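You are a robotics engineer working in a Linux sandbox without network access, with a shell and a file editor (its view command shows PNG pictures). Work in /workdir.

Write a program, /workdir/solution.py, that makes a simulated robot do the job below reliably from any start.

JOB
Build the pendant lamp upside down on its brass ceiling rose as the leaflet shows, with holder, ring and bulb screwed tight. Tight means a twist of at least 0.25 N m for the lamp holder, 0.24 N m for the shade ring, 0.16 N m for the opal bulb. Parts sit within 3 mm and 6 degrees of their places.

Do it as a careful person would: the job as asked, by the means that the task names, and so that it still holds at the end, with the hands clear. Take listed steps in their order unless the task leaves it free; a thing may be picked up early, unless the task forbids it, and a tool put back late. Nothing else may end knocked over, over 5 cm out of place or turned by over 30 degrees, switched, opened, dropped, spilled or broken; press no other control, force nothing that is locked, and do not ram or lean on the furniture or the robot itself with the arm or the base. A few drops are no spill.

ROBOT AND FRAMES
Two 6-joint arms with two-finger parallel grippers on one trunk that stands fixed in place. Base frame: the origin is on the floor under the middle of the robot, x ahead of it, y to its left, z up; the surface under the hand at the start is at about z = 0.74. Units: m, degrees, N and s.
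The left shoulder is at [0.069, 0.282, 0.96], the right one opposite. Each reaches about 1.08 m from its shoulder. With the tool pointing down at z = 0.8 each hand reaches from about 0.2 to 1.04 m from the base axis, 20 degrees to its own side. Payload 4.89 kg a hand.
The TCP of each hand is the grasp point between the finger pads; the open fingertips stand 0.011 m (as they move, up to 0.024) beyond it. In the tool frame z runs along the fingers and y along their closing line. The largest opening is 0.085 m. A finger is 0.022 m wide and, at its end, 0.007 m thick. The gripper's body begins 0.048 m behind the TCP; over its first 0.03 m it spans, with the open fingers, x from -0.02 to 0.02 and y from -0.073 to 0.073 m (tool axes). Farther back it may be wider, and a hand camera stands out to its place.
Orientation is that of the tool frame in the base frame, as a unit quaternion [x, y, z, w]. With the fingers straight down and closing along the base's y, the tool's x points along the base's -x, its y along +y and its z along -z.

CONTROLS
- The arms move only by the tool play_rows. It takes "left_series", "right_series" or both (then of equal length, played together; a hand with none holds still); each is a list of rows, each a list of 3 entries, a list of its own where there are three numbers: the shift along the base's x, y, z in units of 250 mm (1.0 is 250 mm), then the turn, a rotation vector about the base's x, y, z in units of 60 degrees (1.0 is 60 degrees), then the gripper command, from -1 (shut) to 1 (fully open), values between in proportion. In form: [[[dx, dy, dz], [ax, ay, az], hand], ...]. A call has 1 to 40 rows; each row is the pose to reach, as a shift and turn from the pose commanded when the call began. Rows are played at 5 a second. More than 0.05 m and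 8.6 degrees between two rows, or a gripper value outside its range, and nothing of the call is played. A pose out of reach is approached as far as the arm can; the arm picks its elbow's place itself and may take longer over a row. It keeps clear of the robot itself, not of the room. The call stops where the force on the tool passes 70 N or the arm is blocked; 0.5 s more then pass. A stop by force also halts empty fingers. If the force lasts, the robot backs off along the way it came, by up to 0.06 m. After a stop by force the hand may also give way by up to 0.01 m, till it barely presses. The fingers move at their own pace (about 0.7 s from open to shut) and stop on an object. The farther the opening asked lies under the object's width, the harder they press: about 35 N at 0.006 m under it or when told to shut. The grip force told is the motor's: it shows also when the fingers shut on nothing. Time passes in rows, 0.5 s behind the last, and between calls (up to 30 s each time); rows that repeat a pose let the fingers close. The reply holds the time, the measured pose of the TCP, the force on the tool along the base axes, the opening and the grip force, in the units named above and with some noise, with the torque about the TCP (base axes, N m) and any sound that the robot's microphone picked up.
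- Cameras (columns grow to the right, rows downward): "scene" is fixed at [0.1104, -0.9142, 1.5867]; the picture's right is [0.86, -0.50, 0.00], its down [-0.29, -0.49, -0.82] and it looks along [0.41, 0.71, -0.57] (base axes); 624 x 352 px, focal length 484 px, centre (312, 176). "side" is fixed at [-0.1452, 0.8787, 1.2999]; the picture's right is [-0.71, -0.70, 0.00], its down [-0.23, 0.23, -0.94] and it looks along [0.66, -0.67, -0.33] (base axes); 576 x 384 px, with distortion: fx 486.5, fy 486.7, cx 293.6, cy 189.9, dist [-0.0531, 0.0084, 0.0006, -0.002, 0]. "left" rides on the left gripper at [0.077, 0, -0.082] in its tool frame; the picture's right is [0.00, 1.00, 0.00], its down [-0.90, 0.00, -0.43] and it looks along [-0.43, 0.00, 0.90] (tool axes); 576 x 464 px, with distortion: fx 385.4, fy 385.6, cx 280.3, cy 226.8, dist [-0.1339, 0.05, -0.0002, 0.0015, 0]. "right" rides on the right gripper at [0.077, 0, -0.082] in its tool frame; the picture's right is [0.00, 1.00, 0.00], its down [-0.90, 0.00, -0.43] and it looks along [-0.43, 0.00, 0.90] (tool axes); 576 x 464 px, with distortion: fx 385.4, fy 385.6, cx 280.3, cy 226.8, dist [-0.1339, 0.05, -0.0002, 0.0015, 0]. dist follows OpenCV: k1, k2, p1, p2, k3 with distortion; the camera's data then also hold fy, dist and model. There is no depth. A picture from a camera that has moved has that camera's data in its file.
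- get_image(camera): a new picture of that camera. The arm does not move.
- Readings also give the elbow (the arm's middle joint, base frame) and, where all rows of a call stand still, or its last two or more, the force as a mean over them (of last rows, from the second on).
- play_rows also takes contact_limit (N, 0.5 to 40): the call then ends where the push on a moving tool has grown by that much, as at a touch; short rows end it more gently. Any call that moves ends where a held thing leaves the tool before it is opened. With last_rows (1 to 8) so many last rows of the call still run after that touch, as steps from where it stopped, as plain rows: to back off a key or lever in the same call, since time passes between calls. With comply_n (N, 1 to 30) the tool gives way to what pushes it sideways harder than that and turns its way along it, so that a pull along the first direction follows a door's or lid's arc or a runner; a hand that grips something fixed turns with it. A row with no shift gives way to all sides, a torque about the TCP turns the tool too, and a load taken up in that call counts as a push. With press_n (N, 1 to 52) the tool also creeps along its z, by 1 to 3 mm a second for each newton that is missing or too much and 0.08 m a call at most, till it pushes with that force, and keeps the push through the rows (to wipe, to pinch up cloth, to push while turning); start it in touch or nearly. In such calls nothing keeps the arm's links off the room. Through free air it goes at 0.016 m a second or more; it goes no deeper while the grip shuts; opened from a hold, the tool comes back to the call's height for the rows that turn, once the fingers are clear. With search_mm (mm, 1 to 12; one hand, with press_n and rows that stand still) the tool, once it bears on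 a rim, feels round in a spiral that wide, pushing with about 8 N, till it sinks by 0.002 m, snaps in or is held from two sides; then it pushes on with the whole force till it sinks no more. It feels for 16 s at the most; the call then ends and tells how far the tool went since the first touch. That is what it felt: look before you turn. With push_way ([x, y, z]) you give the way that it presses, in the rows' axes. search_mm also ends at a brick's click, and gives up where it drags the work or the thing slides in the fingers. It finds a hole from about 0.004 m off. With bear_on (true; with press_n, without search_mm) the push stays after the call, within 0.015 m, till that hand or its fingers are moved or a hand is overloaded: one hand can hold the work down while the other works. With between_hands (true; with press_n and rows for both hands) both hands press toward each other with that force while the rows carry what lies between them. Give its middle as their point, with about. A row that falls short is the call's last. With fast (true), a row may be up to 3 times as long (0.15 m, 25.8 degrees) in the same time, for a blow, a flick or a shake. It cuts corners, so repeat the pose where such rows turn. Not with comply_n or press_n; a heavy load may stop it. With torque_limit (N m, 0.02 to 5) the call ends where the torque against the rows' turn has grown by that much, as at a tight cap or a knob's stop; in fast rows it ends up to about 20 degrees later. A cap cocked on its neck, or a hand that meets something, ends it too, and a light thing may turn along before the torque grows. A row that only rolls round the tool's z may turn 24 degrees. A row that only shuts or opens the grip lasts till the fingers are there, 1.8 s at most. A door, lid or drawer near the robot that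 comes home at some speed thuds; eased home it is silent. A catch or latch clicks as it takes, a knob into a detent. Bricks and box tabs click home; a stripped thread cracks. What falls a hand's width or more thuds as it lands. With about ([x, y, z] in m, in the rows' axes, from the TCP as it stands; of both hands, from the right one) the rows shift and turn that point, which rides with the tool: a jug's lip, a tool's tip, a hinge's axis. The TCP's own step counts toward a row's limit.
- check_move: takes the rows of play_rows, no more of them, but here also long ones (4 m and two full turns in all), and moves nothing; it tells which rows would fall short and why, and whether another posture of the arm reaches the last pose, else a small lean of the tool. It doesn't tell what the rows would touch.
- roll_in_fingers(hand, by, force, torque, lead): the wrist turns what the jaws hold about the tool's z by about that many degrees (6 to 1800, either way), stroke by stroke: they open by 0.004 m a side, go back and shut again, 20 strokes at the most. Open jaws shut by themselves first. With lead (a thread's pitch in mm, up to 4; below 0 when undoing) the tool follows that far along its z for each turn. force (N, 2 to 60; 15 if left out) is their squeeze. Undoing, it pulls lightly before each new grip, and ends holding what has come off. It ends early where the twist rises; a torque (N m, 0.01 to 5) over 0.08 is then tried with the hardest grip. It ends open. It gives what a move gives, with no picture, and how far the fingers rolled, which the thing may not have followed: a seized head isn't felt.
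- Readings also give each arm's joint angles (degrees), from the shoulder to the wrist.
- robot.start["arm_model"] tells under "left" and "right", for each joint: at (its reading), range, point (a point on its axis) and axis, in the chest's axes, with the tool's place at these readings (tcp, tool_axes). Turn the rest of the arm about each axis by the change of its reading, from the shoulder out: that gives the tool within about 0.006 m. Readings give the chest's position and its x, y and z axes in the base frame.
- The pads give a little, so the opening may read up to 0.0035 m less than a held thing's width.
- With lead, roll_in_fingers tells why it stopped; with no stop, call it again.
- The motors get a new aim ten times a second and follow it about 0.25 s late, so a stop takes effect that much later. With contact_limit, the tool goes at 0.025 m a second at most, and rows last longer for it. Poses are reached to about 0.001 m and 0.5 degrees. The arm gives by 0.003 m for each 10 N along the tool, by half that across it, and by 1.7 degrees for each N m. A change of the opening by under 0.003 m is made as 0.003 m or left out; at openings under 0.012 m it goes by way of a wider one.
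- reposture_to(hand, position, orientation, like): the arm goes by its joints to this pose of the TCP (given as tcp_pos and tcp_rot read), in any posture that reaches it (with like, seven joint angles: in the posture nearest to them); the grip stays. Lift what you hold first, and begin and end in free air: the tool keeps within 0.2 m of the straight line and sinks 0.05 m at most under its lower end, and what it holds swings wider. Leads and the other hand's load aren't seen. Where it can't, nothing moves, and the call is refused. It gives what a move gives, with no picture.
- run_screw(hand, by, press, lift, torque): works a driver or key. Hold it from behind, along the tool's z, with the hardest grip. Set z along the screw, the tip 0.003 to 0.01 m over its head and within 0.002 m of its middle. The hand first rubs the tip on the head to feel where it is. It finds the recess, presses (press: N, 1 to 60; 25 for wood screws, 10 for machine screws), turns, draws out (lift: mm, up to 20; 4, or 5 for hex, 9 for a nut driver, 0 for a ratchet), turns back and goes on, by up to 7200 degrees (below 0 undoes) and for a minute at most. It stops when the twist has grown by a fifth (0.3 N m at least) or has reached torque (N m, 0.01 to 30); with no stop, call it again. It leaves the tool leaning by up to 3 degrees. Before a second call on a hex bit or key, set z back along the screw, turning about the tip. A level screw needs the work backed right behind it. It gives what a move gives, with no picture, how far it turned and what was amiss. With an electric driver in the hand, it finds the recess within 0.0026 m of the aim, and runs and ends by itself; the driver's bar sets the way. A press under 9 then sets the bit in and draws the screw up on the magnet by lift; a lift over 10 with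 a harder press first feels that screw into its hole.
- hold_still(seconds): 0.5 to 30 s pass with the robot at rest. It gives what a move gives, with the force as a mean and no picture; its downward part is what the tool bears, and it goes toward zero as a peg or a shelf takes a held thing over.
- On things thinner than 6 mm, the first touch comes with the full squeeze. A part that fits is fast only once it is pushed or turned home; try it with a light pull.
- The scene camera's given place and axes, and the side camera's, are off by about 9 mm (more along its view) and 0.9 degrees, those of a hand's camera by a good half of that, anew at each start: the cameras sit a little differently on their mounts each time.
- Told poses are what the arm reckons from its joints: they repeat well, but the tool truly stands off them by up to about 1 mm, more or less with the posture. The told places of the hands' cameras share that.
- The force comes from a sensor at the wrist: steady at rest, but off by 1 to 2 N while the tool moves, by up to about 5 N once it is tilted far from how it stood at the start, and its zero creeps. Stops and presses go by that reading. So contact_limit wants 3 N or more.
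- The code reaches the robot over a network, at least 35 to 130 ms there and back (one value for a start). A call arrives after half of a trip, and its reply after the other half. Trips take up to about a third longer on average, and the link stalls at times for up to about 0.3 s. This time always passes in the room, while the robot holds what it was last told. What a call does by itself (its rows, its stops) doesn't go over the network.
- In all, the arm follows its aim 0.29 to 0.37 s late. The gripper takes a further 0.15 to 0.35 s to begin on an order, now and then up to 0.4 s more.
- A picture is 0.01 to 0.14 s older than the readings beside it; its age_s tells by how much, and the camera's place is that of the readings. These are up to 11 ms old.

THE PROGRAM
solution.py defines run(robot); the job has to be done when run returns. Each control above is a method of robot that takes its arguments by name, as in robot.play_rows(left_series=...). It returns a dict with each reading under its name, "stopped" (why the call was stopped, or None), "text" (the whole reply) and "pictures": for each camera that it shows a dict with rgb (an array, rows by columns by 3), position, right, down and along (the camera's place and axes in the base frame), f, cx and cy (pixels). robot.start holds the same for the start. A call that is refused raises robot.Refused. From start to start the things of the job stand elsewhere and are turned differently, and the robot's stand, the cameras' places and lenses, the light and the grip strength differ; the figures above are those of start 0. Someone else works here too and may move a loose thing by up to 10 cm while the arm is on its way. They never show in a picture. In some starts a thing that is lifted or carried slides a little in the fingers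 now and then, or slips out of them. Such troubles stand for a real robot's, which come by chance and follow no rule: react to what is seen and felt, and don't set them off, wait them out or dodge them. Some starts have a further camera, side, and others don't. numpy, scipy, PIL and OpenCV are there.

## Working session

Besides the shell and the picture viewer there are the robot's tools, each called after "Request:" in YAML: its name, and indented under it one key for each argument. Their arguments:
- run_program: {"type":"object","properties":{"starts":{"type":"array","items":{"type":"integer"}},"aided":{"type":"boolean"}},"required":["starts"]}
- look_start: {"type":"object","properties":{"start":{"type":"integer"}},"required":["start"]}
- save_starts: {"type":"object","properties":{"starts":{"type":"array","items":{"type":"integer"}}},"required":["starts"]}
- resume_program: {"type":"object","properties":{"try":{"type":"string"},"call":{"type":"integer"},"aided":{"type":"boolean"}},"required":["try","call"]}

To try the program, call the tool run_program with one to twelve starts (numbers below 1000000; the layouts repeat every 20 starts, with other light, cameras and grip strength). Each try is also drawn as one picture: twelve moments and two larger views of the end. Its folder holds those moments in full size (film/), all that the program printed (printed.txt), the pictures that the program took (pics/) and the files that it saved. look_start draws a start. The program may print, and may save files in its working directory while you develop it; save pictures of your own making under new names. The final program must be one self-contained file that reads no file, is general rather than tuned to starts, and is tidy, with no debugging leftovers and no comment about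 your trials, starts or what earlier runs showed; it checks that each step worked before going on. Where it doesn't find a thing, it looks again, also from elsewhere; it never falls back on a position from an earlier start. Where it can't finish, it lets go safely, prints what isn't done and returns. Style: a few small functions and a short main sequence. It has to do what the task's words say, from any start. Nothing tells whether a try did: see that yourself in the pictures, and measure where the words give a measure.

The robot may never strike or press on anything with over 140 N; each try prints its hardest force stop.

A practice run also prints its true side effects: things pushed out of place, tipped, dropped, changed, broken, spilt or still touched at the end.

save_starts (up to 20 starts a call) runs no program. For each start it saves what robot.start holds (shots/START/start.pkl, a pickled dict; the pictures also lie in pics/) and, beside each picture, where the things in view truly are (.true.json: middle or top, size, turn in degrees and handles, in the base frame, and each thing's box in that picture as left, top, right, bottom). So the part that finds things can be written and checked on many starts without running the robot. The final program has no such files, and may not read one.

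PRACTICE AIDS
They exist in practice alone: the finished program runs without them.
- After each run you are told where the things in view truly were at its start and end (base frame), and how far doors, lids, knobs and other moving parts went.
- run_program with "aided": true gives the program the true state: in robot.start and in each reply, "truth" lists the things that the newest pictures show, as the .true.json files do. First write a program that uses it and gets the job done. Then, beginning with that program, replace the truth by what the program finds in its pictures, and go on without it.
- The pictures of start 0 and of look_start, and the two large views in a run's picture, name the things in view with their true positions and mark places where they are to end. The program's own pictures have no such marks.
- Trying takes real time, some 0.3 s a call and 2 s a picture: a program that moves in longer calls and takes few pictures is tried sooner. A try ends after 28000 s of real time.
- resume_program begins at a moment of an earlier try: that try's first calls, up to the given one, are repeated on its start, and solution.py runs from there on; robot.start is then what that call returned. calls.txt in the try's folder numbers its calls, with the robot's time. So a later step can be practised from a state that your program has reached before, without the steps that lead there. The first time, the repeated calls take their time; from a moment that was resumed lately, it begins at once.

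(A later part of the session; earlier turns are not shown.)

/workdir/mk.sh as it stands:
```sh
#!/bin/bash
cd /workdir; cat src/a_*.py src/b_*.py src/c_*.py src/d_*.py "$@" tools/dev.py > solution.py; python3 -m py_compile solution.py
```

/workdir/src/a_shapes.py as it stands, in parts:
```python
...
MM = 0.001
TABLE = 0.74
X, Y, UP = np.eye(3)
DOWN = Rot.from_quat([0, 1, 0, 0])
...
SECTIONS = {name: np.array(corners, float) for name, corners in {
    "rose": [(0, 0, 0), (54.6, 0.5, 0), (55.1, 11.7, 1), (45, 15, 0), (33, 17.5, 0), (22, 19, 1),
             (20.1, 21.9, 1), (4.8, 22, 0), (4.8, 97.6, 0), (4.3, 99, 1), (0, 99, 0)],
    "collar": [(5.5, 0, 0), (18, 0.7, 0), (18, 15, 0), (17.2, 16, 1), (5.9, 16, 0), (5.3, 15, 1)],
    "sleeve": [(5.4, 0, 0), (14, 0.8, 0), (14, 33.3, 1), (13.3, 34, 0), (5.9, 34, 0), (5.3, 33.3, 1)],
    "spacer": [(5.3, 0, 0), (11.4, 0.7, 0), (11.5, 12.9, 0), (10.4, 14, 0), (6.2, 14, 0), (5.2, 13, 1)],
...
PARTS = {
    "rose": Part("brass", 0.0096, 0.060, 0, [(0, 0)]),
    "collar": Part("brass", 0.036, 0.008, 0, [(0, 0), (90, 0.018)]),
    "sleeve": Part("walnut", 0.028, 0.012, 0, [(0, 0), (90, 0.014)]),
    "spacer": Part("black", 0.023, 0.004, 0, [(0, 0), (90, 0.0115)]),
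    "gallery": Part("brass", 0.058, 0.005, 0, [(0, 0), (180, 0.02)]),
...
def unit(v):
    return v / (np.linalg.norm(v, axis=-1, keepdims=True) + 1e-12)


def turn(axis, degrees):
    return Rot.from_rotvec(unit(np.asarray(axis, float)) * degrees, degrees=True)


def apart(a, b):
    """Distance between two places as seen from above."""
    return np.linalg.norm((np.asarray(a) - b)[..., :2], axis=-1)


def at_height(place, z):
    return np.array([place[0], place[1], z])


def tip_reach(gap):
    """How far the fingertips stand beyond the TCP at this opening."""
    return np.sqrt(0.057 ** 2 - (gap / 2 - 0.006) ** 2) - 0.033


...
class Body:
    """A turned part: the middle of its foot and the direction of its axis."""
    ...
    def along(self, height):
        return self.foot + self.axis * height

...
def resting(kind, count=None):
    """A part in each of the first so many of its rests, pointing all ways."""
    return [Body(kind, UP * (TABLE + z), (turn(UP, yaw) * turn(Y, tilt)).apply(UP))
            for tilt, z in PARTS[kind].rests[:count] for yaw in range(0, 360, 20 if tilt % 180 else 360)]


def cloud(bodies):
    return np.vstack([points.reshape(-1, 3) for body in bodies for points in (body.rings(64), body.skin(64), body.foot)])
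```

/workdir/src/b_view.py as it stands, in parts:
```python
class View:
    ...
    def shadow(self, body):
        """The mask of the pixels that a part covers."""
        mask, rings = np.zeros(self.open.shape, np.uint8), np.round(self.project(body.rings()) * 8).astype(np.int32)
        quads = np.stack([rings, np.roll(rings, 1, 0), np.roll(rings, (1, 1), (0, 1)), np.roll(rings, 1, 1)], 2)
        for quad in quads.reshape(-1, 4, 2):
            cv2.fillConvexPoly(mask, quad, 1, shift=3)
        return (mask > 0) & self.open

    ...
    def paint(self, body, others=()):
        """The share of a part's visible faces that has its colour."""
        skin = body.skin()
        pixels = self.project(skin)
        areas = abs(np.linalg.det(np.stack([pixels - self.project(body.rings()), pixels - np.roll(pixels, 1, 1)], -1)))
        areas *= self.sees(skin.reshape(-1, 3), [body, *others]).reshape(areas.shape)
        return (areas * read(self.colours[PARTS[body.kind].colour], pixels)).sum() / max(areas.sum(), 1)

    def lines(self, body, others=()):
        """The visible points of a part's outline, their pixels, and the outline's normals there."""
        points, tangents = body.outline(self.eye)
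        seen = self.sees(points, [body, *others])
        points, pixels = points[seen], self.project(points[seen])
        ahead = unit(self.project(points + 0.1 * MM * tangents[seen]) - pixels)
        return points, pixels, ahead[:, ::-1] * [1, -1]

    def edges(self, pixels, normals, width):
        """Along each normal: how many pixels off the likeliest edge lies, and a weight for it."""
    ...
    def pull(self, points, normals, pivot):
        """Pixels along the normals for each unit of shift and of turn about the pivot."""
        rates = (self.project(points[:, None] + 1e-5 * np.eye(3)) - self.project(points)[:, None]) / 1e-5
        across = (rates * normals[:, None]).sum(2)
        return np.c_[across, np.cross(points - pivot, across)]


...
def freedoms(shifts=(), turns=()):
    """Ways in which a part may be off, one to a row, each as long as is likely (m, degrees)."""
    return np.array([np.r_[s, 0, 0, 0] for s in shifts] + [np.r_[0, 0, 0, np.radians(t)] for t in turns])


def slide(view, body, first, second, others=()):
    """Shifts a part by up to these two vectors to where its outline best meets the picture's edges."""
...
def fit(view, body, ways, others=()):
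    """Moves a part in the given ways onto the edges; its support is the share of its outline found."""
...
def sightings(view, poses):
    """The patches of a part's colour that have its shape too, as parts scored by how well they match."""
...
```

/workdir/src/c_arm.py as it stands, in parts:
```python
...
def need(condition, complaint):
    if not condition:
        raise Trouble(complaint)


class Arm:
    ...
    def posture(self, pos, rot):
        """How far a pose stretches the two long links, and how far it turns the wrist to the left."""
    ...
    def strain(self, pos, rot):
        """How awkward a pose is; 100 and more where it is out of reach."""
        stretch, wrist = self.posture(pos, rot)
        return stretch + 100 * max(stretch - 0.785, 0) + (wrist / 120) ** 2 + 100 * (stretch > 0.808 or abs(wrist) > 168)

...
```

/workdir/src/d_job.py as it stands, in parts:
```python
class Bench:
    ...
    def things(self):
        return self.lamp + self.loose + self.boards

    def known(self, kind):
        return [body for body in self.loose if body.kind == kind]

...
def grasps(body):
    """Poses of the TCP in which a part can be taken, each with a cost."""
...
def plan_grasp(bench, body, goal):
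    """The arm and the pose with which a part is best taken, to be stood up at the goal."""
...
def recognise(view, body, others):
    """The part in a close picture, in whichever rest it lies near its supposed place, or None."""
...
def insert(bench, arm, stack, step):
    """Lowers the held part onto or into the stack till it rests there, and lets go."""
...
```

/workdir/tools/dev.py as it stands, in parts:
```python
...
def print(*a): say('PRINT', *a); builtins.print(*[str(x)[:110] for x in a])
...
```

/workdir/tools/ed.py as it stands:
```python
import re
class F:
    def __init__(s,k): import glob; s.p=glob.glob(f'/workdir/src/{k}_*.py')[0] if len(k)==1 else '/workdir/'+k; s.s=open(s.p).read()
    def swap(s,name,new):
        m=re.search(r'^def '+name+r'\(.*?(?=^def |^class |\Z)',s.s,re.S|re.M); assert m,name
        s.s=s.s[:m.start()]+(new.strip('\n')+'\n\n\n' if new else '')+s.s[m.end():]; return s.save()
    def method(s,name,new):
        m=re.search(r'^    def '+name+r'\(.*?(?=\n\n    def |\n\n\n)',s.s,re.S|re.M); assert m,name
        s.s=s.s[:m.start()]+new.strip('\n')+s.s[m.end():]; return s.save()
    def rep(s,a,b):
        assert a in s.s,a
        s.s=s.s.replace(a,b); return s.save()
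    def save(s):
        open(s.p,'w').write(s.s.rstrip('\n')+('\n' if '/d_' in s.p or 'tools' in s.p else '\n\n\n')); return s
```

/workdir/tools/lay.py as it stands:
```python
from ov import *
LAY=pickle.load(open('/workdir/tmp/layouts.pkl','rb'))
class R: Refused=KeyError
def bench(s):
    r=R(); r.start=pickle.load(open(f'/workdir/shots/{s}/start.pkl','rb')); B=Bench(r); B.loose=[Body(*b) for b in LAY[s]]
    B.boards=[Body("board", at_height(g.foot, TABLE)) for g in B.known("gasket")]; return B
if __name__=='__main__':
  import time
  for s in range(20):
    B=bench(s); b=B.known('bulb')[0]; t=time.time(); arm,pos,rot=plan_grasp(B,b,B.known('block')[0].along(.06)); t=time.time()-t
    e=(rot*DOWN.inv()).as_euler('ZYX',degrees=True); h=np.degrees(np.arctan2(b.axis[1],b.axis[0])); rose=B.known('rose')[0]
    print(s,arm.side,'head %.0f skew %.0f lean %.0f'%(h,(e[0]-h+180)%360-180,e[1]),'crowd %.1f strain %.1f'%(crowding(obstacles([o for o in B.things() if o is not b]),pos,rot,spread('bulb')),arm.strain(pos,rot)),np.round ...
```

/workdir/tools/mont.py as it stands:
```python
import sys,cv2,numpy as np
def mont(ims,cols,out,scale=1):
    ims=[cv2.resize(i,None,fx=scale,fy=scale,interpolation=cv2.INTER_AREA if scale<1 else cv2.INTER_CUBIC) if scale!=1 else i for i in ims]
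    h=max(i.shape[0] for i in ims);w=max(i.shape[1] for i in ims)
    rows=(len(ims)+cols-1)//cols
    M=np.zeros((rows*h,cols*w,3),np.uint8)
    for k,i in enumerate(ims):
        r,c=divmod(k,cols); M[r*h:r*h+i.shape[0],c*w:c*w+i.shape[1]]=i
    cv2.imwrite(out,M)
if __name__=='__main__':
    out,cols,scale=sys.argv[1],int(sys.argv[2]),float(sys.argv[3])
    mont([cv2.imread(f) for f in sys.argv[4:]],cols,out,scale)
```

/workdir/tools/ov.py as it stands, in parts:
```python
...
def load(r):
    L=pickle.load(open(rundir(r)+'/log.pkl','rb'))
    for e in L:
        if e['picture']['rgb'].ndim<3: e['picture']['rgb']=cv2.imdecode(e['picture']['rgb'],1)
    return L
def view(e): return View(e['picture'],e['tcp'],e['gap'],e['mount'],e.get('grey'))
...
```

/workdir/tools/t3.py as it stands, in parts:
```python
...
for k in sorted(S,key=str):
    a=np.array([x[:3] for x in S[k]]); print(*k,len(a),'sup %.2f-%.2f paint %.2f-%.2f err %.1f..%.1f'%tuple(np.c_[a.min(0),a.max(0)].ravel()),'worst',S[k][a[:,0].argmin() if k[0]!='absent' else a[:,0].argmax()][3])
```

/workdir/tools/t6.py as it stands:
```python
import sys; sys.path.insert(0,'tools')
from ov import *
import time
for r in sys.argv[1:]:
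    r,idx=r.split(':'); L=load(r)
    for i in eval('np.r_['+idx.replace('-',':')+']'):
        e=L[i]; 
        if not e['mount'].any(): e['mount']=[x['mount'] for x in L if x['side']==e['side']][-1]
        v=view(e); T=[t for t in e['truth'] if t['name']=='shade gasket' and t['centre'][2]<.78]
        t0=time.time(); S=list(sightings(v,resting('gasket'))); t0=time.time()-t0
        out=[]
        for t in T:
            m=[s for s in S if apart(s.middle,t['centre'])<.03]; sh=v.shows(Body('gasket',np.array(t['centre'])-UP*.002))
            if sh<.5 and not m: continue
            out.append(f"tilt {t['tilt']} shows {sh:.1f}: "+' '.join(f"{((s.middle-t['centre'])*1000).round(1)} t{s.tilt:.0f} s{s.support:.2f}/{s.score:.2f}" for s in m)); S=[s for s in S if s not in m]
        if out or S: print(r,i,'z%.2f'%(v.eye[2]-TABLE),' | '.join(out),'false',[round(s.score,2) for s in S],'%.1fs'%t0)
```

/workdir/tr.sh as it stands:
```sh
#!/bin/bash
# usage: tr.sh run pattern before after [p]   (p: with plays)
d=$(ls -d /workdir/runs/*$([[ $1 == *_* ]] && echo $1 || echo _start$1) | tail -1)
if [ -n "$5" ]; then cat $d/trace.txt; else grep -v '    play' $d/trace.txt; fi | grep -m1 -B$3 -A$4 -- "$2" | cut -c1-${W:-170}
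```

```bash
cd /workdir && python3 - <<'E'
import sys; sys.path.insert(0,'tools')
from ed import F
F('a').rep('[(0, 0.015), (0, 0)]','[(0, 0.015), (0, 0), (20, 0.013), (10, 0.004)]')
F('b').swap('refine','''
def refine(view, body, reach, others=()):
    """A resting part, moved onto its edges in the picture."""
    new = fit(view, slide(view, body, X * reach, Y * reach, others), freedoms([X * 0.01, Y * 0.01], [UP * 10]), others)
    if body.kind == "gasket":  # it may lie at any height and slant on its board
        for _ in range(2):
            new = fit(view, new, freedoms(np.eye(3) * 5 * MM, [X * 2, Y * 2]), others)
        return new
    level = Body(body.kind, at_height(new.foot, body.foot[2]), body.axis if body.kind == "shade" else new.axis)
    level.support, level.view = new.support, view
    return level
''').rep('set(PARTS) - {"bulb"}','set(PARTS) - {"bulb", "gasket"}')
E
sed -i "s/\[round(s.score,2) for s in S\]/[float(round(s.score,2)) for s in S if s.score>.1]/" tools/t6.py
python3 tools/t6.py 020_start30:0-6,46,66-72,94 020_start32:0-6,72,76-80 020_start38:44,48-53,89,120
```

```text
020_start30 0 z0.45 tilt 0 shows 0.8: [ 2.   2.5 -6.4] t8 s0.98/0.58 | tilt 0 shows 1.0: [ 2.7  0.9 -8.1] t6 s1.00/0.81 false [0.15] 0.3s
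020_start30 1 z0.45 tilt 0 shows 1.0: [ 2.3 -0.7 -9. ] t6 s1.00/0.80 | tilt 0 shows 1.0: [ 1.7 -1.4 -5. ] t2 s0.99/0.74 false [] 0.3s
020_start30 2 z0.45 tilt 0 shows 1.0: [ 0.9  3.8 -5.3] t1 s0.82/0.57 | tilt 0 shows 0.9: [ 2.   3.2 -6.3] t2 s0.88/0.61 false [] 0.4s
020_start30 4 z0.23 tilt 0 shows 0.3: [ 7.1  7.8 -8.6] t6 s0.59/0.15 false [] 0.2s
020_start30 5 z0.23 tilt 0 shows 1.0: [ 1.8  4.1 -3.2] t1 s0.94/0.61 false [] 0.3s
020_start30 46 z0.14 tilt 0 shows 0.8: [ 0.4  1.8 -4.5] t5 s0.67/0.38 false [] 0.2s
020_start30 66 z0.14 tilt 172 shows 0.8:  false [] 0.1s
020_start30 67 z0.45 tilt 172 shows 1.0: [ 0.3 -0.4 -2.1] t5 s1.00/0.79 false [] 0.2s
020_start30 68 z0.45 tilt 172 shows 1.0: [ 0.4 -1.3 -2.7] t9 s0.89/0.64 false [] 0.3s
020_start30 69 z0.45 tilt 172 shows 1.0: [ 0.3  0.4 -1.6] t7 s0.96/0.64 false [0.14] 0.3s
020_start30 70 z0.14 tilt 172 shows 0.8:  false [] 0.1s
020_start30 71 z0.45 tilt 172 shows 1.0: [ 1.3 -0.  -5.2] t10 s1.00/0.82 false [] 0.2s
020_start30 94 z0.14 tilt 172 shows 0.8: [ 1.2 -0.7 -1.8] t8 s0.85/0.55 false [] 0.1s
020_start32 0 z0.45 tilt 0 shows 1.0: [ 3.8 -0.7 -8.3] t4 s0.97/0.77 | tilt 0 shows 1.0: [ 0.9 -1.5 -4.4] t2 s0.97/0.77 false [] 0.2s
020_start32 1 z0.45 tilt 0 shows 1.0: [ 2.3 -5.  -8. ] t2 s0.89/0.69 false [] 0.1s
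020_start32 2 z0.45 tilt 0 shows 0.6: [ 3.8  3.2 -7.2] t7 s0.94/0.43 | tilt 0 shows 1.0: [ 2.2  1.1 -7.6] t4 s0.99/0.81 false [0.18] 0.3s
020_start32 3 z0.23 tilt 0 shows 0.1: [-4.6  3.4 -3.9] t18 s0.87/0.08 | tilt 0 shows 1.0: [-0.5 -0.1 -0.9] t0 s0.87/0.61 false [] 0.2s
020_start32 4 z0.23 tilt 0 shows 0.7:  | tilt 0 shows 1.0: [ 0.5 -0.1 -1.4] t0 s0.86/0.52 false [] 0.2s
020_start32 5 z0.23 tilt 0 shows 1.0: [ 0.3  0.6 -1.8] t0 s0.85/0.53 false [] 0.1s
020_start32 72 z0.16 tilt 0 shows 0.8: [ 0.5  0.4 -0.9] t0 s0.89/0.62 false [] 0.1s
020_start32 76 z0.45  false [0.24] 0.1s
020_start32 77 z0.45  false [0.21, 0.12] 0.2s
020_start32 78 z0.45  false [0.16] 0.1s
020_start32 79 z0.45 tilt 21 shows 1.0: [ 1.6 -0.4 -3.8] t20 s0.84/0.60 false [] 0.1s
020_start38 44 z0.13 tilt 0 shows 1.0: [ 0.8  1.2 -1.5] t0 s0.88/0.61 | tilt 0 shows 0.9: [ 1.  -0.2 -1.5] t0 s0.89/0.60 false [0.13] 0.4s
020_start38 48 z0.13 tilt 0 shows 0.8:  | tilt 17 shows 1.0: [ 0.5  0.6 -2.1] t17 s0.84/0.70 false [] 0.4s
020_start38 49 z0.45 tilt 0 shows 1.0: [ 3.6 -1.3 -6.2] t1 s0.89/0.56 | tilt 17 shows 0.2: [-8.6  4.   3.3] t18 s0.74/0.12 false [] 0.2s
020_start38 50 z0.45 tilt 17 shows 0.9: [ 1.1 -3.3 -3.9] t16 s0.84/0.57 false [] 0.2s
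020_start38 51 z0.45 tilt 0 shows 1.0: [ 4.4  1.2 -6.5] t1 s0.85/0.49 | tilt 17 shows 1.0: [ 0.8 -0.5 -2.2] t16 s0.99/0.70 false [] 0.2s
020_start38 52 z0.12 tilt 0 shows 0.9: [ 0.4 -0.2 -1. ] t0 s0.88/0.55 | tilt 17 shows 0.9: [ 0.  -1.3 -1.5] t17 s0.88/0.57 false [] 0.3s
020_start38 89 z0.14 tilt 17 shows 0.8: [ 1.5  1.1 -1.6] t16 s0.90/0.53 false [] 0.3s
020_start38 120 z0.14 tilt 17 shows 0.8:  false [] 0.2s
```

```bash
cd /workdir && python3 - <<'E'
import sys; sys.path.insert(0,'tools')
from ov import *
A=load('020_start32'); B=load('020_start38'); C=load('020_start30')
ims=[]
for e in (C[66],B[120],B[48],A[4],C[46],A[80]):
    v=view(e); im=e['picture']['rgb'][...,::-1].copy(); im[v.colours['white']]=(255,0,255); im[~v.open]//=2; ims.append(cv2.resize(im[::-1,::-1],None,fx=.7,fy=.7))
mont(ims,3,'tmp/a.png')
E
```

```text
(no output)
```

View /workdir/tmp/a.png

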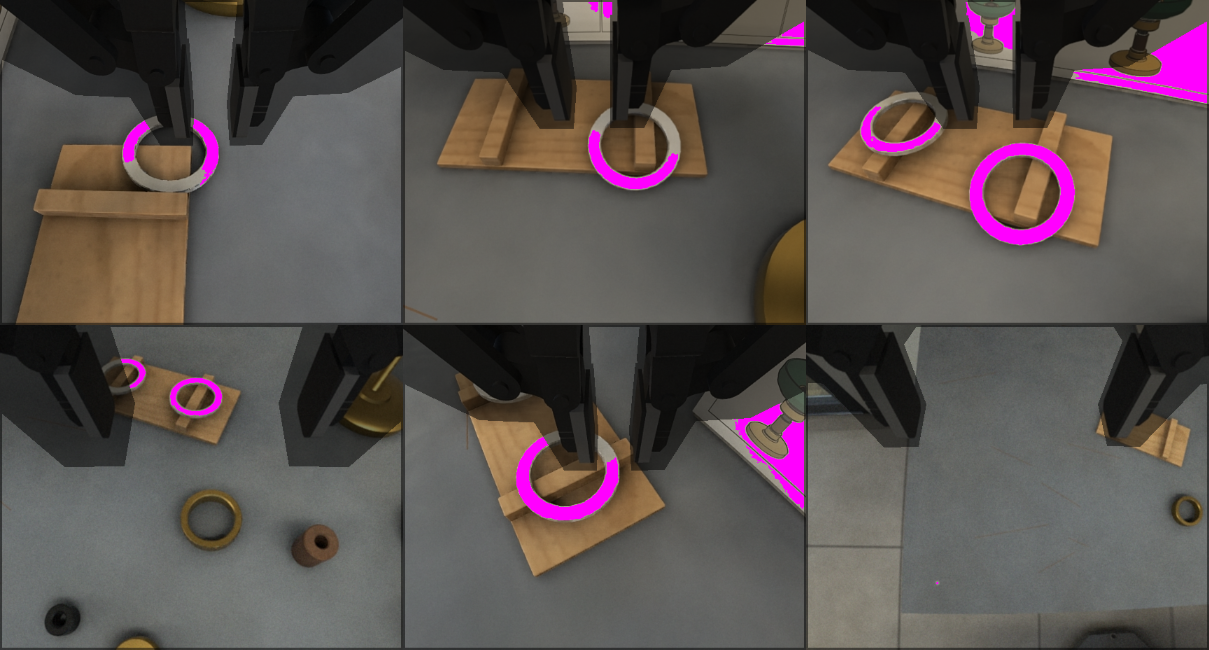

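```bash
cd /workdir && cat > tools/t7.py <<'E'
import sys; sys.path.insert(0,'tools')
from ov import *
rows=[]
for r in sorted(glob.glob('runs/020_*')+glob.glob('runs/019_*')):
    L=load(r[5:])
    for i,e in enumerate(L):
        if len(e['bodies'])==1 and e['bodies'][0][0]=='gasket':
            v=view(e); b=Body(*e['bodies'][0][:3])
            T=[t for t in e['truth'] if t['name']=='shade gasket' and apart(t['centre'],b.middle)<.03 and t['tilt']==0]
            if not T: continue
            b=Body('gasket',np.array(T[0]['centre'])-UP*.002); b=fit(v,b,freedoms([X*.01,Y*.01]))
            lg=2*np.log(v.tones/v.grey)[cv2.erode(v.shadow(b).view(np.uint8),np.ones((5,5)))>0]; light=lg.mean(1); w=lg[:,0]-lg[:,2]; y=lg[:,1]-lg[:,2]
            p,px,n=v.lines(b); o,s=v.edges(px,n,2); loc=(p-b.foot)/MM; rad=np.hypot(loc[:,0],loc[:,1]); rate=(v.pull(p,n,b.middle)[:,:3]*unit(loc*[1,1,0])).sum(1)*MM
            out=[]
            for r0,z0,_ in SECTIONS['gasket']:
                m=(abs(rad-r0)<.02)&(abs(loc[:,2]-z0)<.02)&(s>.5)
                out.append(f"{np.median(o[m]/rate[m]):5.2f}({m.sum():2d})" if m.any() else '   -     ')
            print(r[5:],i,np.percentile(light,[10,50]).round(2),np.percentile(w,[50,90]).round(2),np.percentile(y,[50,90]).round(2),'paint %.2f'%v.paint(b),*out)
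E
python3 tools/t7.py 2>&1 | cut -c1-150
```

```text
019_start25 62 [0.51 0.61] [0.11 0.12] [0.06 0.07] paint 0.94  0.19(27) -0.12(33)  0.06(86) -0.03(63)
019_start25 68 [0.52 0.59] [0.11 0.12] [0.06 0.07] paint 0.95  0.21(27) -0.09(34)  0.08(84) -0.04(63)
019_start26 43 [0.36 0.48] [0.12 0.13] [0.07 0.08] paint 0.90  0.13(28) -0.21(31) -0.17(86) -0.10(62)
019_start26 49 [0.38 0.5 ] [0.11 0.12] [0.07 0.07] paint 0.90  0.17(28) -0.13(31) -0.14(86) -0.07(63)
019_start28 48 [0.49 0.65] [0.12 0.13] [0.07 0.08] paint 0.93  0.34(27) -0.04(35) -0.04(85)  0.08(62)
019_start28 61 [0.59 0.7 ] [0.13 0.14] [0.08 0.09] paint 0.93  0.23(28) -0.06(35) -0.07(86)  0.06(63)
020_start30 46 [0.23 0.44] [0.13 0.15] [0.06 0.08] paint 0.82  0.38(20) -0.09(33) -0.14(84) -0.00(60)
020_start30 50 [0.29 0.5 ] [0.13 0.15] [0.06 0.08] paint 0.82  0.14(20) -0.05(33) -0.15(84)  0.02(61)
020_start30 56 [0.29 0.48] [0.13 0.15] [0.06 0.07] paint 0.85  0.22(18) -0.03(35) -0.15(82) -0.01(56)
020_start31 42 [0.41 0.53] [0.15 0.16] [0.09 0.09] paint 0.90  0.24(28) -0.24(35)  0.01(86) -0.02(63)
020_start31 48 [0.44 0.54] [0.14 0.15] [0.08 0.09] paint 0.91  0.20(27) -0.03(29) -0.03(85) -0.09(63)
020_start32 59 [0.49 0.62] [0.15 0.16] [0.09 0.1 ] paint 0.92  0.39(24) -0.19(30) -0.11(83) -0.02(62)
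020_start32 72 [0.48 0.59] [0.14 0.15] [0.09 0.09] paint 0.91  0.19(28) -0.16(32) -0.12(86) -0.06(63)
020_start33 44 [0.24 0.44] [0.13 0.14] [0.08 0.09] paint 0.78  0.36(29) -0.03(35) -0.05(86)  0.08(63)
020_start33 45 [0.39 0.56] [0.12 0.13] [0.08 0.08] paint 0.91  0.26(27) -0.18(32) -0.05(85) -0.01(62)
020_start33 51 [0.35 0.54] [0.12 0.13] [0.07 0.08] paint 0.88  0.29(27) -0.12(30) -0.06(87)  0.04(64)
020_start33 52 [0.48 0.57] [0.12 0.12] [0.07 0.08] paint 0.92  0.32(25) -0.12(31) -0.04(85) -0.01(62)
020_start34 41 [0.54 0.67] [0.14 0.15] [0.09 0.1 ] paint 0.94  0.32(26) -0.13(32) -0.09(84)  0.06(61)
020_start34 47 [0.37 0.48] [0.14 0.15] [0.09 0.09] paint 0.91  0.30(25) -0.13(31) -0.12(83)  0.02(61)
020_start35 46 [0.52 0.7 ] [0.14 0.15] [0.09 0.09] paint 0.94  0.14(25) -0.06(35) -0.22(84) -0.01(59)
020_start35 52 [0.4  0.59] [0.13 0.15] [0.08 0.09] paint 0.92  0.13(28) -0.08(33) -0.17(86) -0.02(63)
020_start35 53 [0.54 0.64] [0.14 0.14] [0.08 0.09] paint 0.92  0.14(28) -0.14(34) -0.23(85) -0.06(62)
020_start36 59 [0.2  0.43] [0.15 0.16] [0.09 0.1 ] paint 0.75  0.19(24) -0.10(36) -0.17(84)  0.02(59)
020_start36 63 [0.3 0.5] [0.15 0.16] [0.09 0.1 ] paint 0.84  0.17(24) -0.09(36) -0.21(85)  0.04(60)
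020_start36 69 [0.22 0.45] [0.13 0.14] [0.06 0.07] paint 0.75  0.13(24) -0.10(37) -0.17(83)  0.04(60)
020_start36 73 [0.17 0.4 ] [0.13 0.15] [0.06 0.07] paint 0.76  0.04(28) -0.10(37) -0.28(86)  0.10(62)
020_start36 77 [0.12 0.31] [0.13 0.14] [0.06 0.07] paint 0.71  0.05(28) -0.10(36) -0.24(87)  0.01(64)
020_start36 81 [0.13 0.37] [0.13 0.15] [0.06 0.07] paint 0.76  0.05(23) -0.09(37) -0.25(86)  0.06(61)
020_start36 85 [0.2 0.4] [0.13 0.15] [0.06 0.07] paint 0.76  0.06(28) -0.07(38) -0.27(87)  0.08(63)
020_start36 89 [0.08 0.31] [0.13 0.15] [0.06 0.07] paint 0.67  0.04(26) -0.08(38) -0.27(87)  0.05(62)
020_start36 93 [0.18 0.39] [0.13 0.14] [0.06 0.07] paint 0.75  0.05(26) -0.06(38) -0.23(86)  0.05(62)
020_start36 97 [0.11 0.35] [0.13 0.14] [0.06 0.07] paint 0.70  0.06(27) -0.09(37) -0.26(86)  0.04(62)
020_start36 101 [0.2 0.4] [0.13 0.14] [0.06 0.07] paint 0.76  0.04(27) -0.09(36) -0.27(87)  0.08(63)
020_start36 105 [0.15 0.39] [0.13 0.14] [0.06 0.07] paint 0.75  0.05(25) -0.08(38) -0.18(86)  0.09(62)
020_start36 109 [0.23 0.45] [0.13 0.15] [0.06 0.07] paint 0.76  0.05(28) -0.11(37) -0.19(86)  0.07(62)
020_start36 113 [0.2  0.44] [0.13 0.15] [0.06 0.07] paint 0.75  0.02(25) -0.10(38) -0.25(86)  0.02(63)
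020_start36 117 [0.17 0.41] [0.13 0.14] [0.06 0.07] paint 0.76  0.15(25) -0.09(38) -0.23(86)  0.08(63)
020_start36 121 [0.19 0.42] [0.13 0.14] [0.06 0.07] paint 0.75  0.13(26) -0.08(38) -0.24(86)  0.03(61)
020_start36 125 [0.27 0.37] [0.13 0.14] [0.08 0.09] paint 0.82  0.17(27) -0.12(36) -0.22(85) -0.05(62)
020_start37 40 [0.47 0.57] [0.15 0.16] [0.09 0.1 ] paint 0.90  0.18(27) -0.15(36) -0.24(86)  0.03(62)
020_start37 46 [0.55 0.64] [0.15 0.16] [0.1 0.1] paint 0.92  0.23(26) -0.11(36) -0.16(85)  0.01(62)
020_start38 44 [0.34 0.5 ] [0.14 0.16] [0.09 0.09] paint 0.81  0.09(44) -0.10(39) -0.28(89) -0.06(71)
020_start38 52 [0.23 0.46] [0.14 0.16] [0.09 0.1 ] paint 0.77  0.21(32) -0.07(38) -0.22(88)  0.03(66)
020_start38 53 [0.39 0.55] [0.14 0.15] [0.09 0.09] paint 0.91  0.06(28) -0.15(33) -0.30(87) -0.03(63)
020_start39 50 [0.33 0.64] [0.12 0.14] [0.09 0.1 ] paint 0.91  0.14(20) -0.05(31) -0.19(83) -0.06(58)
020_start39 56 [0.28 0.58] [0.16 0.17] [0.1  0.11] paint 0.87  0.21(27) -0.04(35) -0.09(85)  0.02(60)
020_start39 60 [0.33 0.63] [0.16 0.18] [0.1  0.11] paint 0.91  0.25(27) -0.04(35) -0.15(85)  0.05(62)
```

```bash
cd /workdir && W=220 ./tr.sh 020_start38 "PRINT" 7 0 p; grep -h "plan <gasket" runs/0{18,19,20}_*/trace.txt | awk -F'[][]' '{print $6}' | sort | uniq -c | sort -rn | head -30 | tr '\n' ';'; grep -h -A3 "plan <gasket" runs/020_start38/trace.txt | sed -n 1,24p | cut -c1-150
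```

```text
545     play 346  l [930.8  91.7 794.9] tilt 11.9 F [ 0.3 -0.1 -0.9] T 0.0 gap 19.2 0.0 w -2.8  
546     play 347  l [931.3  91.  795. ] tilt 11.9 F [ 0.9 -0.3 -0.8] T -0.02 gap 19.2 0.0 w -2.8  
547     play 348  l [930.1  91.5 794.9] tilt 11.9 F [ 0.2  0.  -0.9] T -0.04 gap 19.2 0.0 w -2.8  
548     play 349  l [930.3  90.6 795.1] tilt 11.9 F [-0.1 -0.1 -1.1] T -0.02 gap 19.2 0.1 w -2.7  
549     play 350 conta=4 l [930.3  90.5 779.4] tilt 11.9 F [-0.1 -0.2 -0.7] T -0.01 gap 19.2 0.0 w -2.7  
551     play 351  l [930.2  90.5 779.4] tilt 11.9 F [ 0.4 -0.2 -0.7] T -0.01 gap 0.0 17.2 w -2.7 stop 1 (left): the held thing left the tool; the commanded pose is now the measured one 
552     play 352  l [930.3  90.6 779.5] tilt 11.9 F [ 0.3  0.2 -1. ] T -0.02 gap 0.0 16.9 w -2.7  
552 PRINT Trouble: the fingers didn't get hold of the gasket.
     16 0. 0. 0.;     13 -30.  -6.   0.;      7 -15.   0.   0.;      6 15.  0.  0.;      5 60.  0.  0.;      4  0. -6.  0.;      3 45.  0.  0.;      3 -45.   0.   0.;      2 -90.   0.   0.;      2 -60.   0.   0.;      1 15. 24.  0.;      1 -90. -26.   0.;      1 -45. -12.   0.;      1 -45.  24.   0.;      1 -15. -12.   0.;      1 -15.  -6.   0.;      1  15. -12.   0.;531   plan <gasket [929.5  67.4  15. ] s0.88> left [0.9307 0.0914 0.7791] [-15. -12.   0.] [ 0.773 -2.64 ]
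533     play 341  r [804.3 -39.2 940.3] tilt 0.2 F [ 0.6  0.1 -0.7] T -0.02 gap 60.0 0.1 w 0.4  
536     play 342  r [ 480.2 -480.3 1080.1] tilt 0.4 F [ 0.3  0.3 -0.1] T 0.0 gap 85.2 0.1 w 27.1  
541     play 343  l [931.5  91.9 940.8] tilt 11.9 F [ 0.7 -0.1 -0.7] T -0.04 gap 19.2 0.1 w -2.8  
--
570   plan <gasket [929.2  67.2  15. ] s0.79> left [0.9183 0.0886 0.7791] [ 15. -12.   0.] [ 0.772 28.798]
572     play 364  r [804.  -39.2 939.2] tilt 0.3 F [ 0.  -0.2 -0.5] T -0.01 gap 60.0 0.2 w -100.2  
574     play 365  r [803.7 -39.  939.9] tilt 0.3 F [-0.3  0.4 -0.7] T -0.01 gap 85.2 0.2 w 0.4  
578     play 366  r [ 479.7 -480.1 1079.6] tilt 0.3 F [0.5 0.4 0.3] T 0.0 gap 85.2 0.2 w 0.4  
--
598   plan <gasket [942.7 152.1   0. ] s0.76> left [0.9558 0.1723 0.7641] [-45. -12.   0.] [  0.778 -39.17 ]
603     play 378  l [952.9 173.1 939.4] tilt 11.9 F [ 0.8 -0.1 -1.3] T -0.01 gap 18.3 0.0 w -39.2  
604     play 379  l [955.3 171.  799.5] tilt 11.9 F [ 0.1  0.1 -0.4] T 0.0 gap 18.3 0.1 w -39.1  
604   look 52
--
604   plan <gasket [933.  155.3  15. ] s0.83> left [0.9126 0.1671 0.778 ] [60.  0.  0.] [ 0.782 67.909]
608     play 381  l [952.3 171.9 939.2] tilt 11.9 F [ 0.   0.4 -0.4] T -0.01 gap 18.3 0.1 w -39.1  
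609     play 382  l [952.3 171.8 939.7] tilt 11.9 F [ 1.   0.8 -0.8] T -0.05 gap 18.3 0.1 w 0.4  
610     play 383  l [902.  169.8 940. ] tilt 0.4 F [ 0.1  0.6 -0.2] T -0.01 gap 18.3 0.1 w 0.0  
--
799   plan <gasket [901.6  70.2  15. ] s0.64> left [0.8991 0.0937 0.7787] [ 0. -6.  0.] [ 0.769 13.042]
804     play 509  l [892.3  97.  978.1] tilt 6.0 F [-0.1 -0.2 -0.5] T -0.01 gap 19.2 0.0 w 12.8  
805     play 510  l [899.4  94.7 814.9] tilt 6.1 F [-0.2  0.3 -0.5] T -0.03 gap 19.2 0.0 w 12.9  
805   look 89
```

```bash
cd /workdir && python3 - <<'E'
import sys; sys.path.insert(0,'tools')
from ed import F
F('a').rep('[(20.4, 0, 0), (27.8, 0.2, 0), (28.1, 3.9, 1), (20.2, 3.9, 1)]','[(20.5, 0, 0), (27.7, 0.2, 0), (27.9, 3.9, 1), (20.2, 3.9, 1)]')\
.rep('''    "board": [(0, 0, 0), (55, 0, 0), (55, 12, 0), (0, 12, 0)],
''','''    "board": [(0, 0, 0), (55, 0, 0), (55, 4, 0), (0, 4, 0)],
    "bar": [(0, 0, 0), (6, 0, 0), (6, 76, 0), (0, 76, 0)],
''').rep('[(0, 0), (180, 0.056)]','[(0, 0), (180, 0.056), (106.5, 0.034), (64.5, 0.0164)]')
d=F('d')
d.rep('''    bench.boards = [Body("board", at_height(gasket.foot, TABLE)) for gasket in bench.known("gasket")]
''','''    bench.boards = list(gasket_board(bench.known("gasket")))
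''').rep('''def get_bearings(''','''def gasket_board(gaskets):
    """The board under the gaskets, roughly: each lies on a bar that runs across it."""
    for gasket, other in permutations(gaskets, 2):
        foot, across = at_height(gasket.foot, TABLE), unit(np.cross(UP, gasket.foot - other.foot))
        yield Body("board", foot)
        yield Body("bar", foot + UP * 0.009 - across * 0.038, across)


def get_bearings(''')
F('a').rep('import product','import permutations, product')
d.swap('grasps','''
def side_grasps(body):
    """Poses of the TCP in which a lying part can be taken, each with a cost."""
    heading, round_head = np.degrees(np.arctan2(body.axis[1], body.axis[0])), body.kind == "bulb"
    centre = body.along({"bulb": 0.0515, "holder": 0.041}.get(body.kind, body.height / 2))
    beyond = tip_reach(PARTS[body.kind].width) - (0.013 if round_head else 0.003)
    for lean, flip, skew in product(range(0, 50, 10), (0, 180), range(-36, 37, 12) if round_head else [0]):
        rot = turn(UP, heading + skew) * turn(Y, lean) * turn(UP, flip) * DOWN
        yield centre - rot.apply(UP) * beyond, rot, (40 - lean + abs(skew)) / 8 + 6 * (bool(flip) == round_head)


def top_grasps(body):
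    """The same for a standing part. A gasket wants a square hand, at its high side."""
    part, thin, top = PARTS[body.kind], body.kind == "gasket", body.axis * np.sign(body.axis[2])
    slant = Rot.align_vectors([top], [UP])[0]
    for lean, yaw, side in product((0, -6, -12, -18, -26, 12, 24), range(0, 360, 15), {part.off_axis, -part.off_axis}):
        rot = slant * turn(UP, yaw) * turn(Y, lean) * DOWN
        height = part.tips + (0 if thin else 0.008 * abs(np.sin(np.radians(lean))))
        tips = body.middle + top * (height - body.height / 2) + rot.apply(Y * side)
        yield tips - rot.apply(UP) * tip_reach(part.width), rot, abs(lean) / (2 if thin else 5) - 200 * rot.apply(Y * side)[2]
''')
d.rep('''    floor = body.foot[2] if body.kind == "gasket" else TABLE
    tree, options = obstacles([thing for thing in bench.things() if thing is not body], floor), []
    for pos, rot, cost in grasps(body):''','''    tree, options = obstacles([thing for thing in bench.things() if thing is not body]), []
    for pos, rot, cost in side_grasps(body) if 45 < body.tilt < 135 else top_grasps(body):''')
F('c').swap('obstacles','''
def obstacles(bodies):
    """A search tree of points on these parts and in the space under them."""
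    points = cloud(bodies)
    points = np.vstack([points - UP * drop for drop in np.arange(0, 0.17, 0.006)])
    return cKDTree(np.unique(np.round(points[points[:, 2] > TABLE] / (2 * MM)), axis=0) * 2 * MM)
''')
d.rep('''        if apart(body.middle, old.middle) < 0.008 and body.axis @ old.axis > 0.98:
            spin = Rot.align_vectors([body.axis], [old.axis])[0]
            return arm, body, body.foot + spin.apply(pos - old.foot), spin * rot
''','''        spin = Rot.align_vectors([body.axis], [old.axis])[0]
        pos, rot = body.foot + spin.apply(pos - old.foot), spin * rot
        if apart(body.middle, old.middle) < 0.008 and spin.magnitude() < 0.2 and arm.strain(pos, rot) < 100:
            return arm, body, pos, rot
''').rep('view.paint(best, others) > 0.35','view.paint(best, others) > 0.25')\
.rep('need(body and abs(body.foot[2] - TABLE - step.seat) < 2.5 * MM,','need(body and body.foot[2] < TABLE + step.seat + 2.5 * MM,')
E
python3 tools/t6.py 020_start30:0-3,46,66-72,94 020_start32:72,79 020_start38:44,48-53,89,120
python3 - <<'E'
import sys; sys.path.insert(0,'/workdir/tools')
from lay import *
for r,a,bs in (('020_start30',67,(66,70,94)),('020_start38',51,(48,89,120)),('020_start30',1,(46,))):
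    L=load(r); L[a]['mount']=L[bs[0]]['mount']
    for old in [s for s in sightings(view(L[a]),resting('gasket')) if s.score>.4]:
      for b in bs:
        v=view(L[b]); n=recognise(v,old,[]); print(old,n,n and (round(n.tilt),n.middle.round(4),round(v.paint(n),2)) , '' if n else [t['centre'] for t in L[b]['truth'] if t['name']=='shade gasket']) if 0 else print(old.middle.round(3),n and (round(n.tilt),n.middle.round(4),round(n.support,2),round(v.paint(n),2)))
for s in range(20):
    B=bench(s); B.boards=list(gasket_board(B.known('gasket'))); o=[]
    for b in B.known('gasket'):
        arm,pos,rot=plan_grasp(B,b,B.known('rose')[0].along(.175)); e=(rot*DOWN.inv()).as_euler('ZYX',degrees=True)
        o.append(f"{arm.side[0]} yaw {e[0]:.0f} lean {e[1]:.0f} bar {abs(rot.apply(Y)@B.boards[1].axis):.2f} st {arm.posture(pos,rot)[0]:.3f}")
    print(s,*o,sep=' | ')
E
```

```text
020_start30 0 z0.45 tilt 0 shows 0.8: [ 1.7  2.1 -5.5] t8 s0.99/0.59 | tilt 0 shows 1.0: [ 2.1  0.6 -6.1] t6 s1.00/0.82 false [0.13] 0.3s
020_start30 1 z0.45 tilt 0 shows 1.0: [ 1.9 -0.6 -8.1] t6 s1.00/0.82 | tilt 0 shows 1.0: [ 2.1 -1.7 -6.3] t4 s0.98/0.77 false [] 0.3s
020_start30 2 z0.45 tilt 0 shows 1.0: [ 0.3  2.3 -3.4] t1 s0.81/0.57 | tilt 0 shows 0.9: [ 0.6  0.6 -1.9] t1 s0.90/0.63 false [] 0.4s
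020_start30 46 z0.14 tilt 0 shows 0.8: [ 0.3  1.3 -3.5] t5 s0.69/0.39 false [] 0.2s
020_start30 66 z0.14 tilt 172 shows 0.8:  false [] 0.1s
020_start30 67 z0.45 tilt 172 shows 1.0: [ 0.4 -0.3 -2.8] t10 s1.00/0.82 false [] 0.2s
020_start30 68 z0.45 tilt 172 shows 1.0: [-0.  -0.7 -0.8] t9 s0.95/0.71 false [] 0.3s
020_start30 69 z0.45 tilt 172 shows 1.0: [ 0.4  0.6 -2.1] t9 s1.00/0.68 false [0.15] 0.3s
020_start30 70 z0.14 tilt 172 shows 0.8:  false [] 0.1s
020_start30 71 z0.45 tilt 172 shows 1.0: [ 0.8 -0.1 -3.4] t10 s1.00/0.83 false [] 0.2s
020_start30 94 z0.14 tilt 172 shows 0.8: [ 0.7 -0.7 -1. ] t8 s0.85/0.56 false [] 0.1s
020_start32 72 z0.16 tilt 0 shows 0.8: [ 0.2  0.5 -0.2] t0 s0.90/0.64 false [] 0.1s
020_start32 79 z0.45 tilt 21 shows 1.0: [ 0.9 -0.3 -2.3] t20 s0.85/0.62 false [] 0.1s
020_start38 44 z0.13 tilt 0 shows 1.0: [ 0.4  0.9 -0.9] t0 s0.93/0.65 | tilt 0 shows 0.9: [ 0.6  0.  -0.8] t0 s0.96/0.65 false [0.14] 0.4s
020_start38 48 z0.13 tilt 0 shows 0.8:  | tilt 17 shows 1.0: [ 0.   0.5 -1.4] t17 s0.87/0.74 false [] 0.4s
020_start38 49 z0.45 tilt 0 shows 1.0: [ 3.1 -1.2 -5.3] t2 s0.90/0.58 | tilt 17 shows 0.2: [ 0.5 -1.5 -5.2] t8 s0.78/0.13 false [] 0.2s
020_start38 50 z0.45 tilt 17 shows 0.9: [ 0.6 -2.7 -3.1] t16 s0.84/0.58 false [] 0.2s
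020_start38 51 z0.45 tilt 0 shows 1.0: [ 3.8  1.  -5.7] t2 s0.85/0.51 | tilt 17 shows 1.0: [-0.4 -0.6 -0.5] t17 s1.00/0.72 false [] 0.2s
020_start38 52 z0.12 tilt 0 shows 0.9: [ 0.1  0.2 -0.5] t0 s0.93/0.59 | tilt 17 shows 0.9: [-0.1 -0.6 -1.1] t17 s0.87/0.57 false [] 0.3s
020_start38 89 z0.14 tilt 17 shows 0.8: [ 1.   1.2 -0.9] t16 s0.93/0.55 false [] 0.3s
020_start38 120 z0.14 tilt 17 shows 0.8:  false [] 0.2s
[0.731 0.275 0.743] (8, array([0.7313, 0.2745, 0.7456]), np.float32(0.84), np.float64(0.46))
[0.731 0.275 0.743] (8, array([0.7317, 0.2744, 0.7453]), np.float32(0.85), np.float64(0.46))
[0.731 0.275 0.743] (8, array([0.7327, 0.2803, 0.745 ]), np.float32(0.85), np.float64(0.94))
[0.904 0.07  0.752] (17, array([0.904 , 0.0715, 0.7506]), np.float32(0.88), np.float64(0.95))
[0.904 0.07  0.752] (17, array([0.9062, 0.0702, 0.7508]), np.float32(0.93), np.float64(0.92))
[0.904 0.07  0.752] (17, array([0.9056, 0.07  , 0.7509]), np.float32(0.92), np.float64(0.65))
[0.937 0.156 0.751] (0, array([0.9336, 0.1562, 0.7558]), np.float32(0.9), np.float64(0.58))
[0.937 0.156 0.751] None
[0.937 0.156 0.751] None
[0.76  0.307 0.751] (0, array([0.7587, 0.3087, 0.757 ]), np.float32(0.86), np.float64(0.78))
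[0.763 0.4   0.749] None
0 | r yaw 15 lean 0 bar 0.58 st 0.756 | l yaw 0 lean 0 bar 0.35 st 0.653
1 | l yaw -15 lean 0 bar 0.44 st 0.706 | l yaw 15 lean 0 bar 0.06 st 0.662
2 | l yaw -30 lean 0 bar 0.53 st 0.763 | l yaw 0 lean 0 bar 0.04 st 0.733
3 | l yaw 30 lean 0 bar 0.70 st 0.713 | l yaw 30 lean 0 bar 0.70 st 0.756
4 | l yaw 15 lean 0 bar 0.35 st 0.737 | l yaw 30 lean 0 bar 0.58 st 0.709
5 | l yaw -15 lean 0 bar 0.71 st 0.637 | l yaw -15 lean 0 bar 0.71 st 0.695
6 | l yaw -30 lean 0 bar 0.52 st 0.737 | l yaw 30 lean 0 bar 0.48 st 0.706
7 | l yaw -30 lean 0 bar 0.69 st 0.687 | l yaw -15 lean 0 bar 0.49 st 0.640
8 | l yaw 0 lean 0 bar 0.56 st 0.507 | l yaw 0 lean 0 bar 0.56 st 0.516
9 | l yaw -30 lean 0 bar 0.52 st 0.567 | l yaw 45 lean 0 bar 0.69 st 0.531
10 | l yaw -15 lean 0 bar 0.23 st 0.595 | l yaw 45 lean 0 bar 0.73 st 0.609
11 | l yaw -45 lean 0 bar 0.71 st 0.744 | l yaw -15 lean 0 bar 0.27 st 0.707
12 | r yaw -45 lean 0 bar 0.39 st 0.782 | l yaw 15 lean 0 bar 0.61 st 0.678
13 | l yaw 0 lean 0 bar 0.13 st 0.764 | l yaw 45 lean 0 bar 0.61 st 0.785
14 | l yaw -30 lean 0 bar 0.18 st 0.692 | l yaw 15 lean 0 bar 0.57 st 0.684
15 | l yaw 0 lean 0 bar 0.42 st 0.676 | l yaw 15 lean 0 bar 0.64 st 0.675
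16 | l yaw -30 lean 0 bar 0.45 st 0.640 | l yaw 30 lean 0 bar 0.55 st 0.628
17 | l yaw 30 lean 0 bar 0.60 st 0.707 | l yaw -45 lean 0 bar 0.61 st 0.743
18 | l yaw -45 lean -12 bar 0.67 st 0.770 | l yaw 30 lean -12 bar 0.54 st 0.748
19 | r yaw 30 lean 0 bar 0.70 st 0.759 | l yaw 15 lean 0 bar 0.49 st 0.664
```

```bash
cd /workdir && ./mk.sh && for f in runs/0{16,17,18,19,20}_*/trace.txt; do awk -v f=$(basename $(dirname $f)) '/>> pick/{k=$4} /left the tool/{print f, k, substr($0,1,120)}' $f; done | cut -c1-150
```

```text
016_start20 sleeve 139     play 86  l [784.2 295.6 829.1] tilt 0.2 F [-0.1 -0.3 -0.7] T -0.02 gap 20.3 0.1 w 29.2 stop 5 (left): the held t
016_start20 sleeve 139 PRINT Trouble: the left arm stopped in row 5 (left hand): the held thing left the tool; the commanded pose is now th
017_start22 spacer 208     play 121  l [711.7 204.9 921.2] tilt 0.3 F [ 0.  -0.1 -0.1] T 0.01 gap 13.7 0.1 w 6.6 stop 5 (left): the held th
017_start22 spacer 208 PRINT Trouble: the left arm stopped in row 5 (left hand): the held thing left the tool; the commanded pose is now th
017_start23 spacer 191     play 118  l [606.5 228.4 920.9] tilt 0.3 F [-0.4  0.3 -0.5] T -0.02 gap 14.8 0.1 w 6.0 stop 5 (left): the held t
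017_start23 spacer 191 PRINT Trouble: the left arm stopped in row 5 (left hand): the held thing left the tool; the commanded pose is now th
017_start23 shade 523     play 332  r [ 787.8 -319.8  842.5] tilt 0.1 F [-0.5  0.3 -1.1] T -0.01 gap 0.0 18.0 w -12.3 stop 5 (right): the 
017_start23 shade 523 PRINT Trouble: the right arm stopped in row 5 (right hand): the held thing left the tool; the commanded pose is now 
018_start25 rose 70     play 41  r [526.6 -73.1 894.9] tilt 0.1 F [ 0.3 -0.5  0.2] T -0.02 gap 0.0 17.0 w 6.9 stop 6 (right): the held th
018_start25 rose 70 PRINT Trouble: the right arm stopped in row 6 (right hand): the held thing left the tool; the commanded pose is now t
019_start25 collar 200     play 124  r [667.2  34.5 890.9] tilt 0.2 F [ 0.5 -0.4  0.2] T -0.01 gap 0.0 17.9 w 3.4 stop 3 (right): the held 
019_start25 collar 200 PRINT Trouble: the right arm stopped in row 3 (right hand): the held thing left the tool; the commanded pose is now 
019_start28 shade 630     play 397  r [ 711.9 -270.7  853.8] tilt 0.0 F [ 0.4 -0.3  0.3] T -0.01 gap 0.0 32.3 w -16.5 stop 5 (right): the 
019_start28 shade 630 PRINT Trouble: the right arm stopped in row 5 (right hand): the held thing left the tool; the commanded pose is now 
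020_start30 gasket 579     play 372  l [719.8 198.  977.9] tilt 0.4 F [ 0.5  0.6 -0.2] T -0.01 gap 0.0 22.6 w 19.9 stop 7 (left): the held 
020_start30 gasket 579 PRINT Trouble: the left arm stopped in row 7 (left hand): the held thing left the tool; the commanded pose is now th
020_start32 shade 611     play 390  r [ 768.6 -221.2  969.3] tilt 0.1 F [-0.6 -0.5 -0.4] T 0.02 gap 0.0 24.9 w -7.8 stop 6 (right): the he
020_start32 shade 611 PRINT Trouble: the right arm stopped in row 6 (right hand): the held thing left the tool; the commanded pose is now 
020_start32 gasket 686     play 441  l [830.2 230.3 978.3] tilt 0.1 F [-0.3  0.3 -0.1] T -0.01 gap 0.0 26.2 w 4.1 stop 6 (left): the held t
020_start32 gasket 686 PRINT Trouble: the left arm stopped in row 6 (left hand): the held thing left the tool; the commanded pose is now th
020_start38 gasket 551     play 351  l [930.2  90.5 779.4] tilt 11.9 F [ 0.4 -0.2 -0.7] T -0.01 gap 0.0 17.2 w -2.7 stop 1 (left): the held
020_start39 bulb 92     play 52  r [ 647.7 -404.8  918.1] tilt 39.9 F [-0.1  1.6 -0.9] T 0.17 gap 43.9 0.7 w 8.6 stop 4 (right): the held
020_start39 bulb 92 PRINT Trouble: the right arm stopped in row 4 (right hand): the held thing left the tool; the commanded pose is now t
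```

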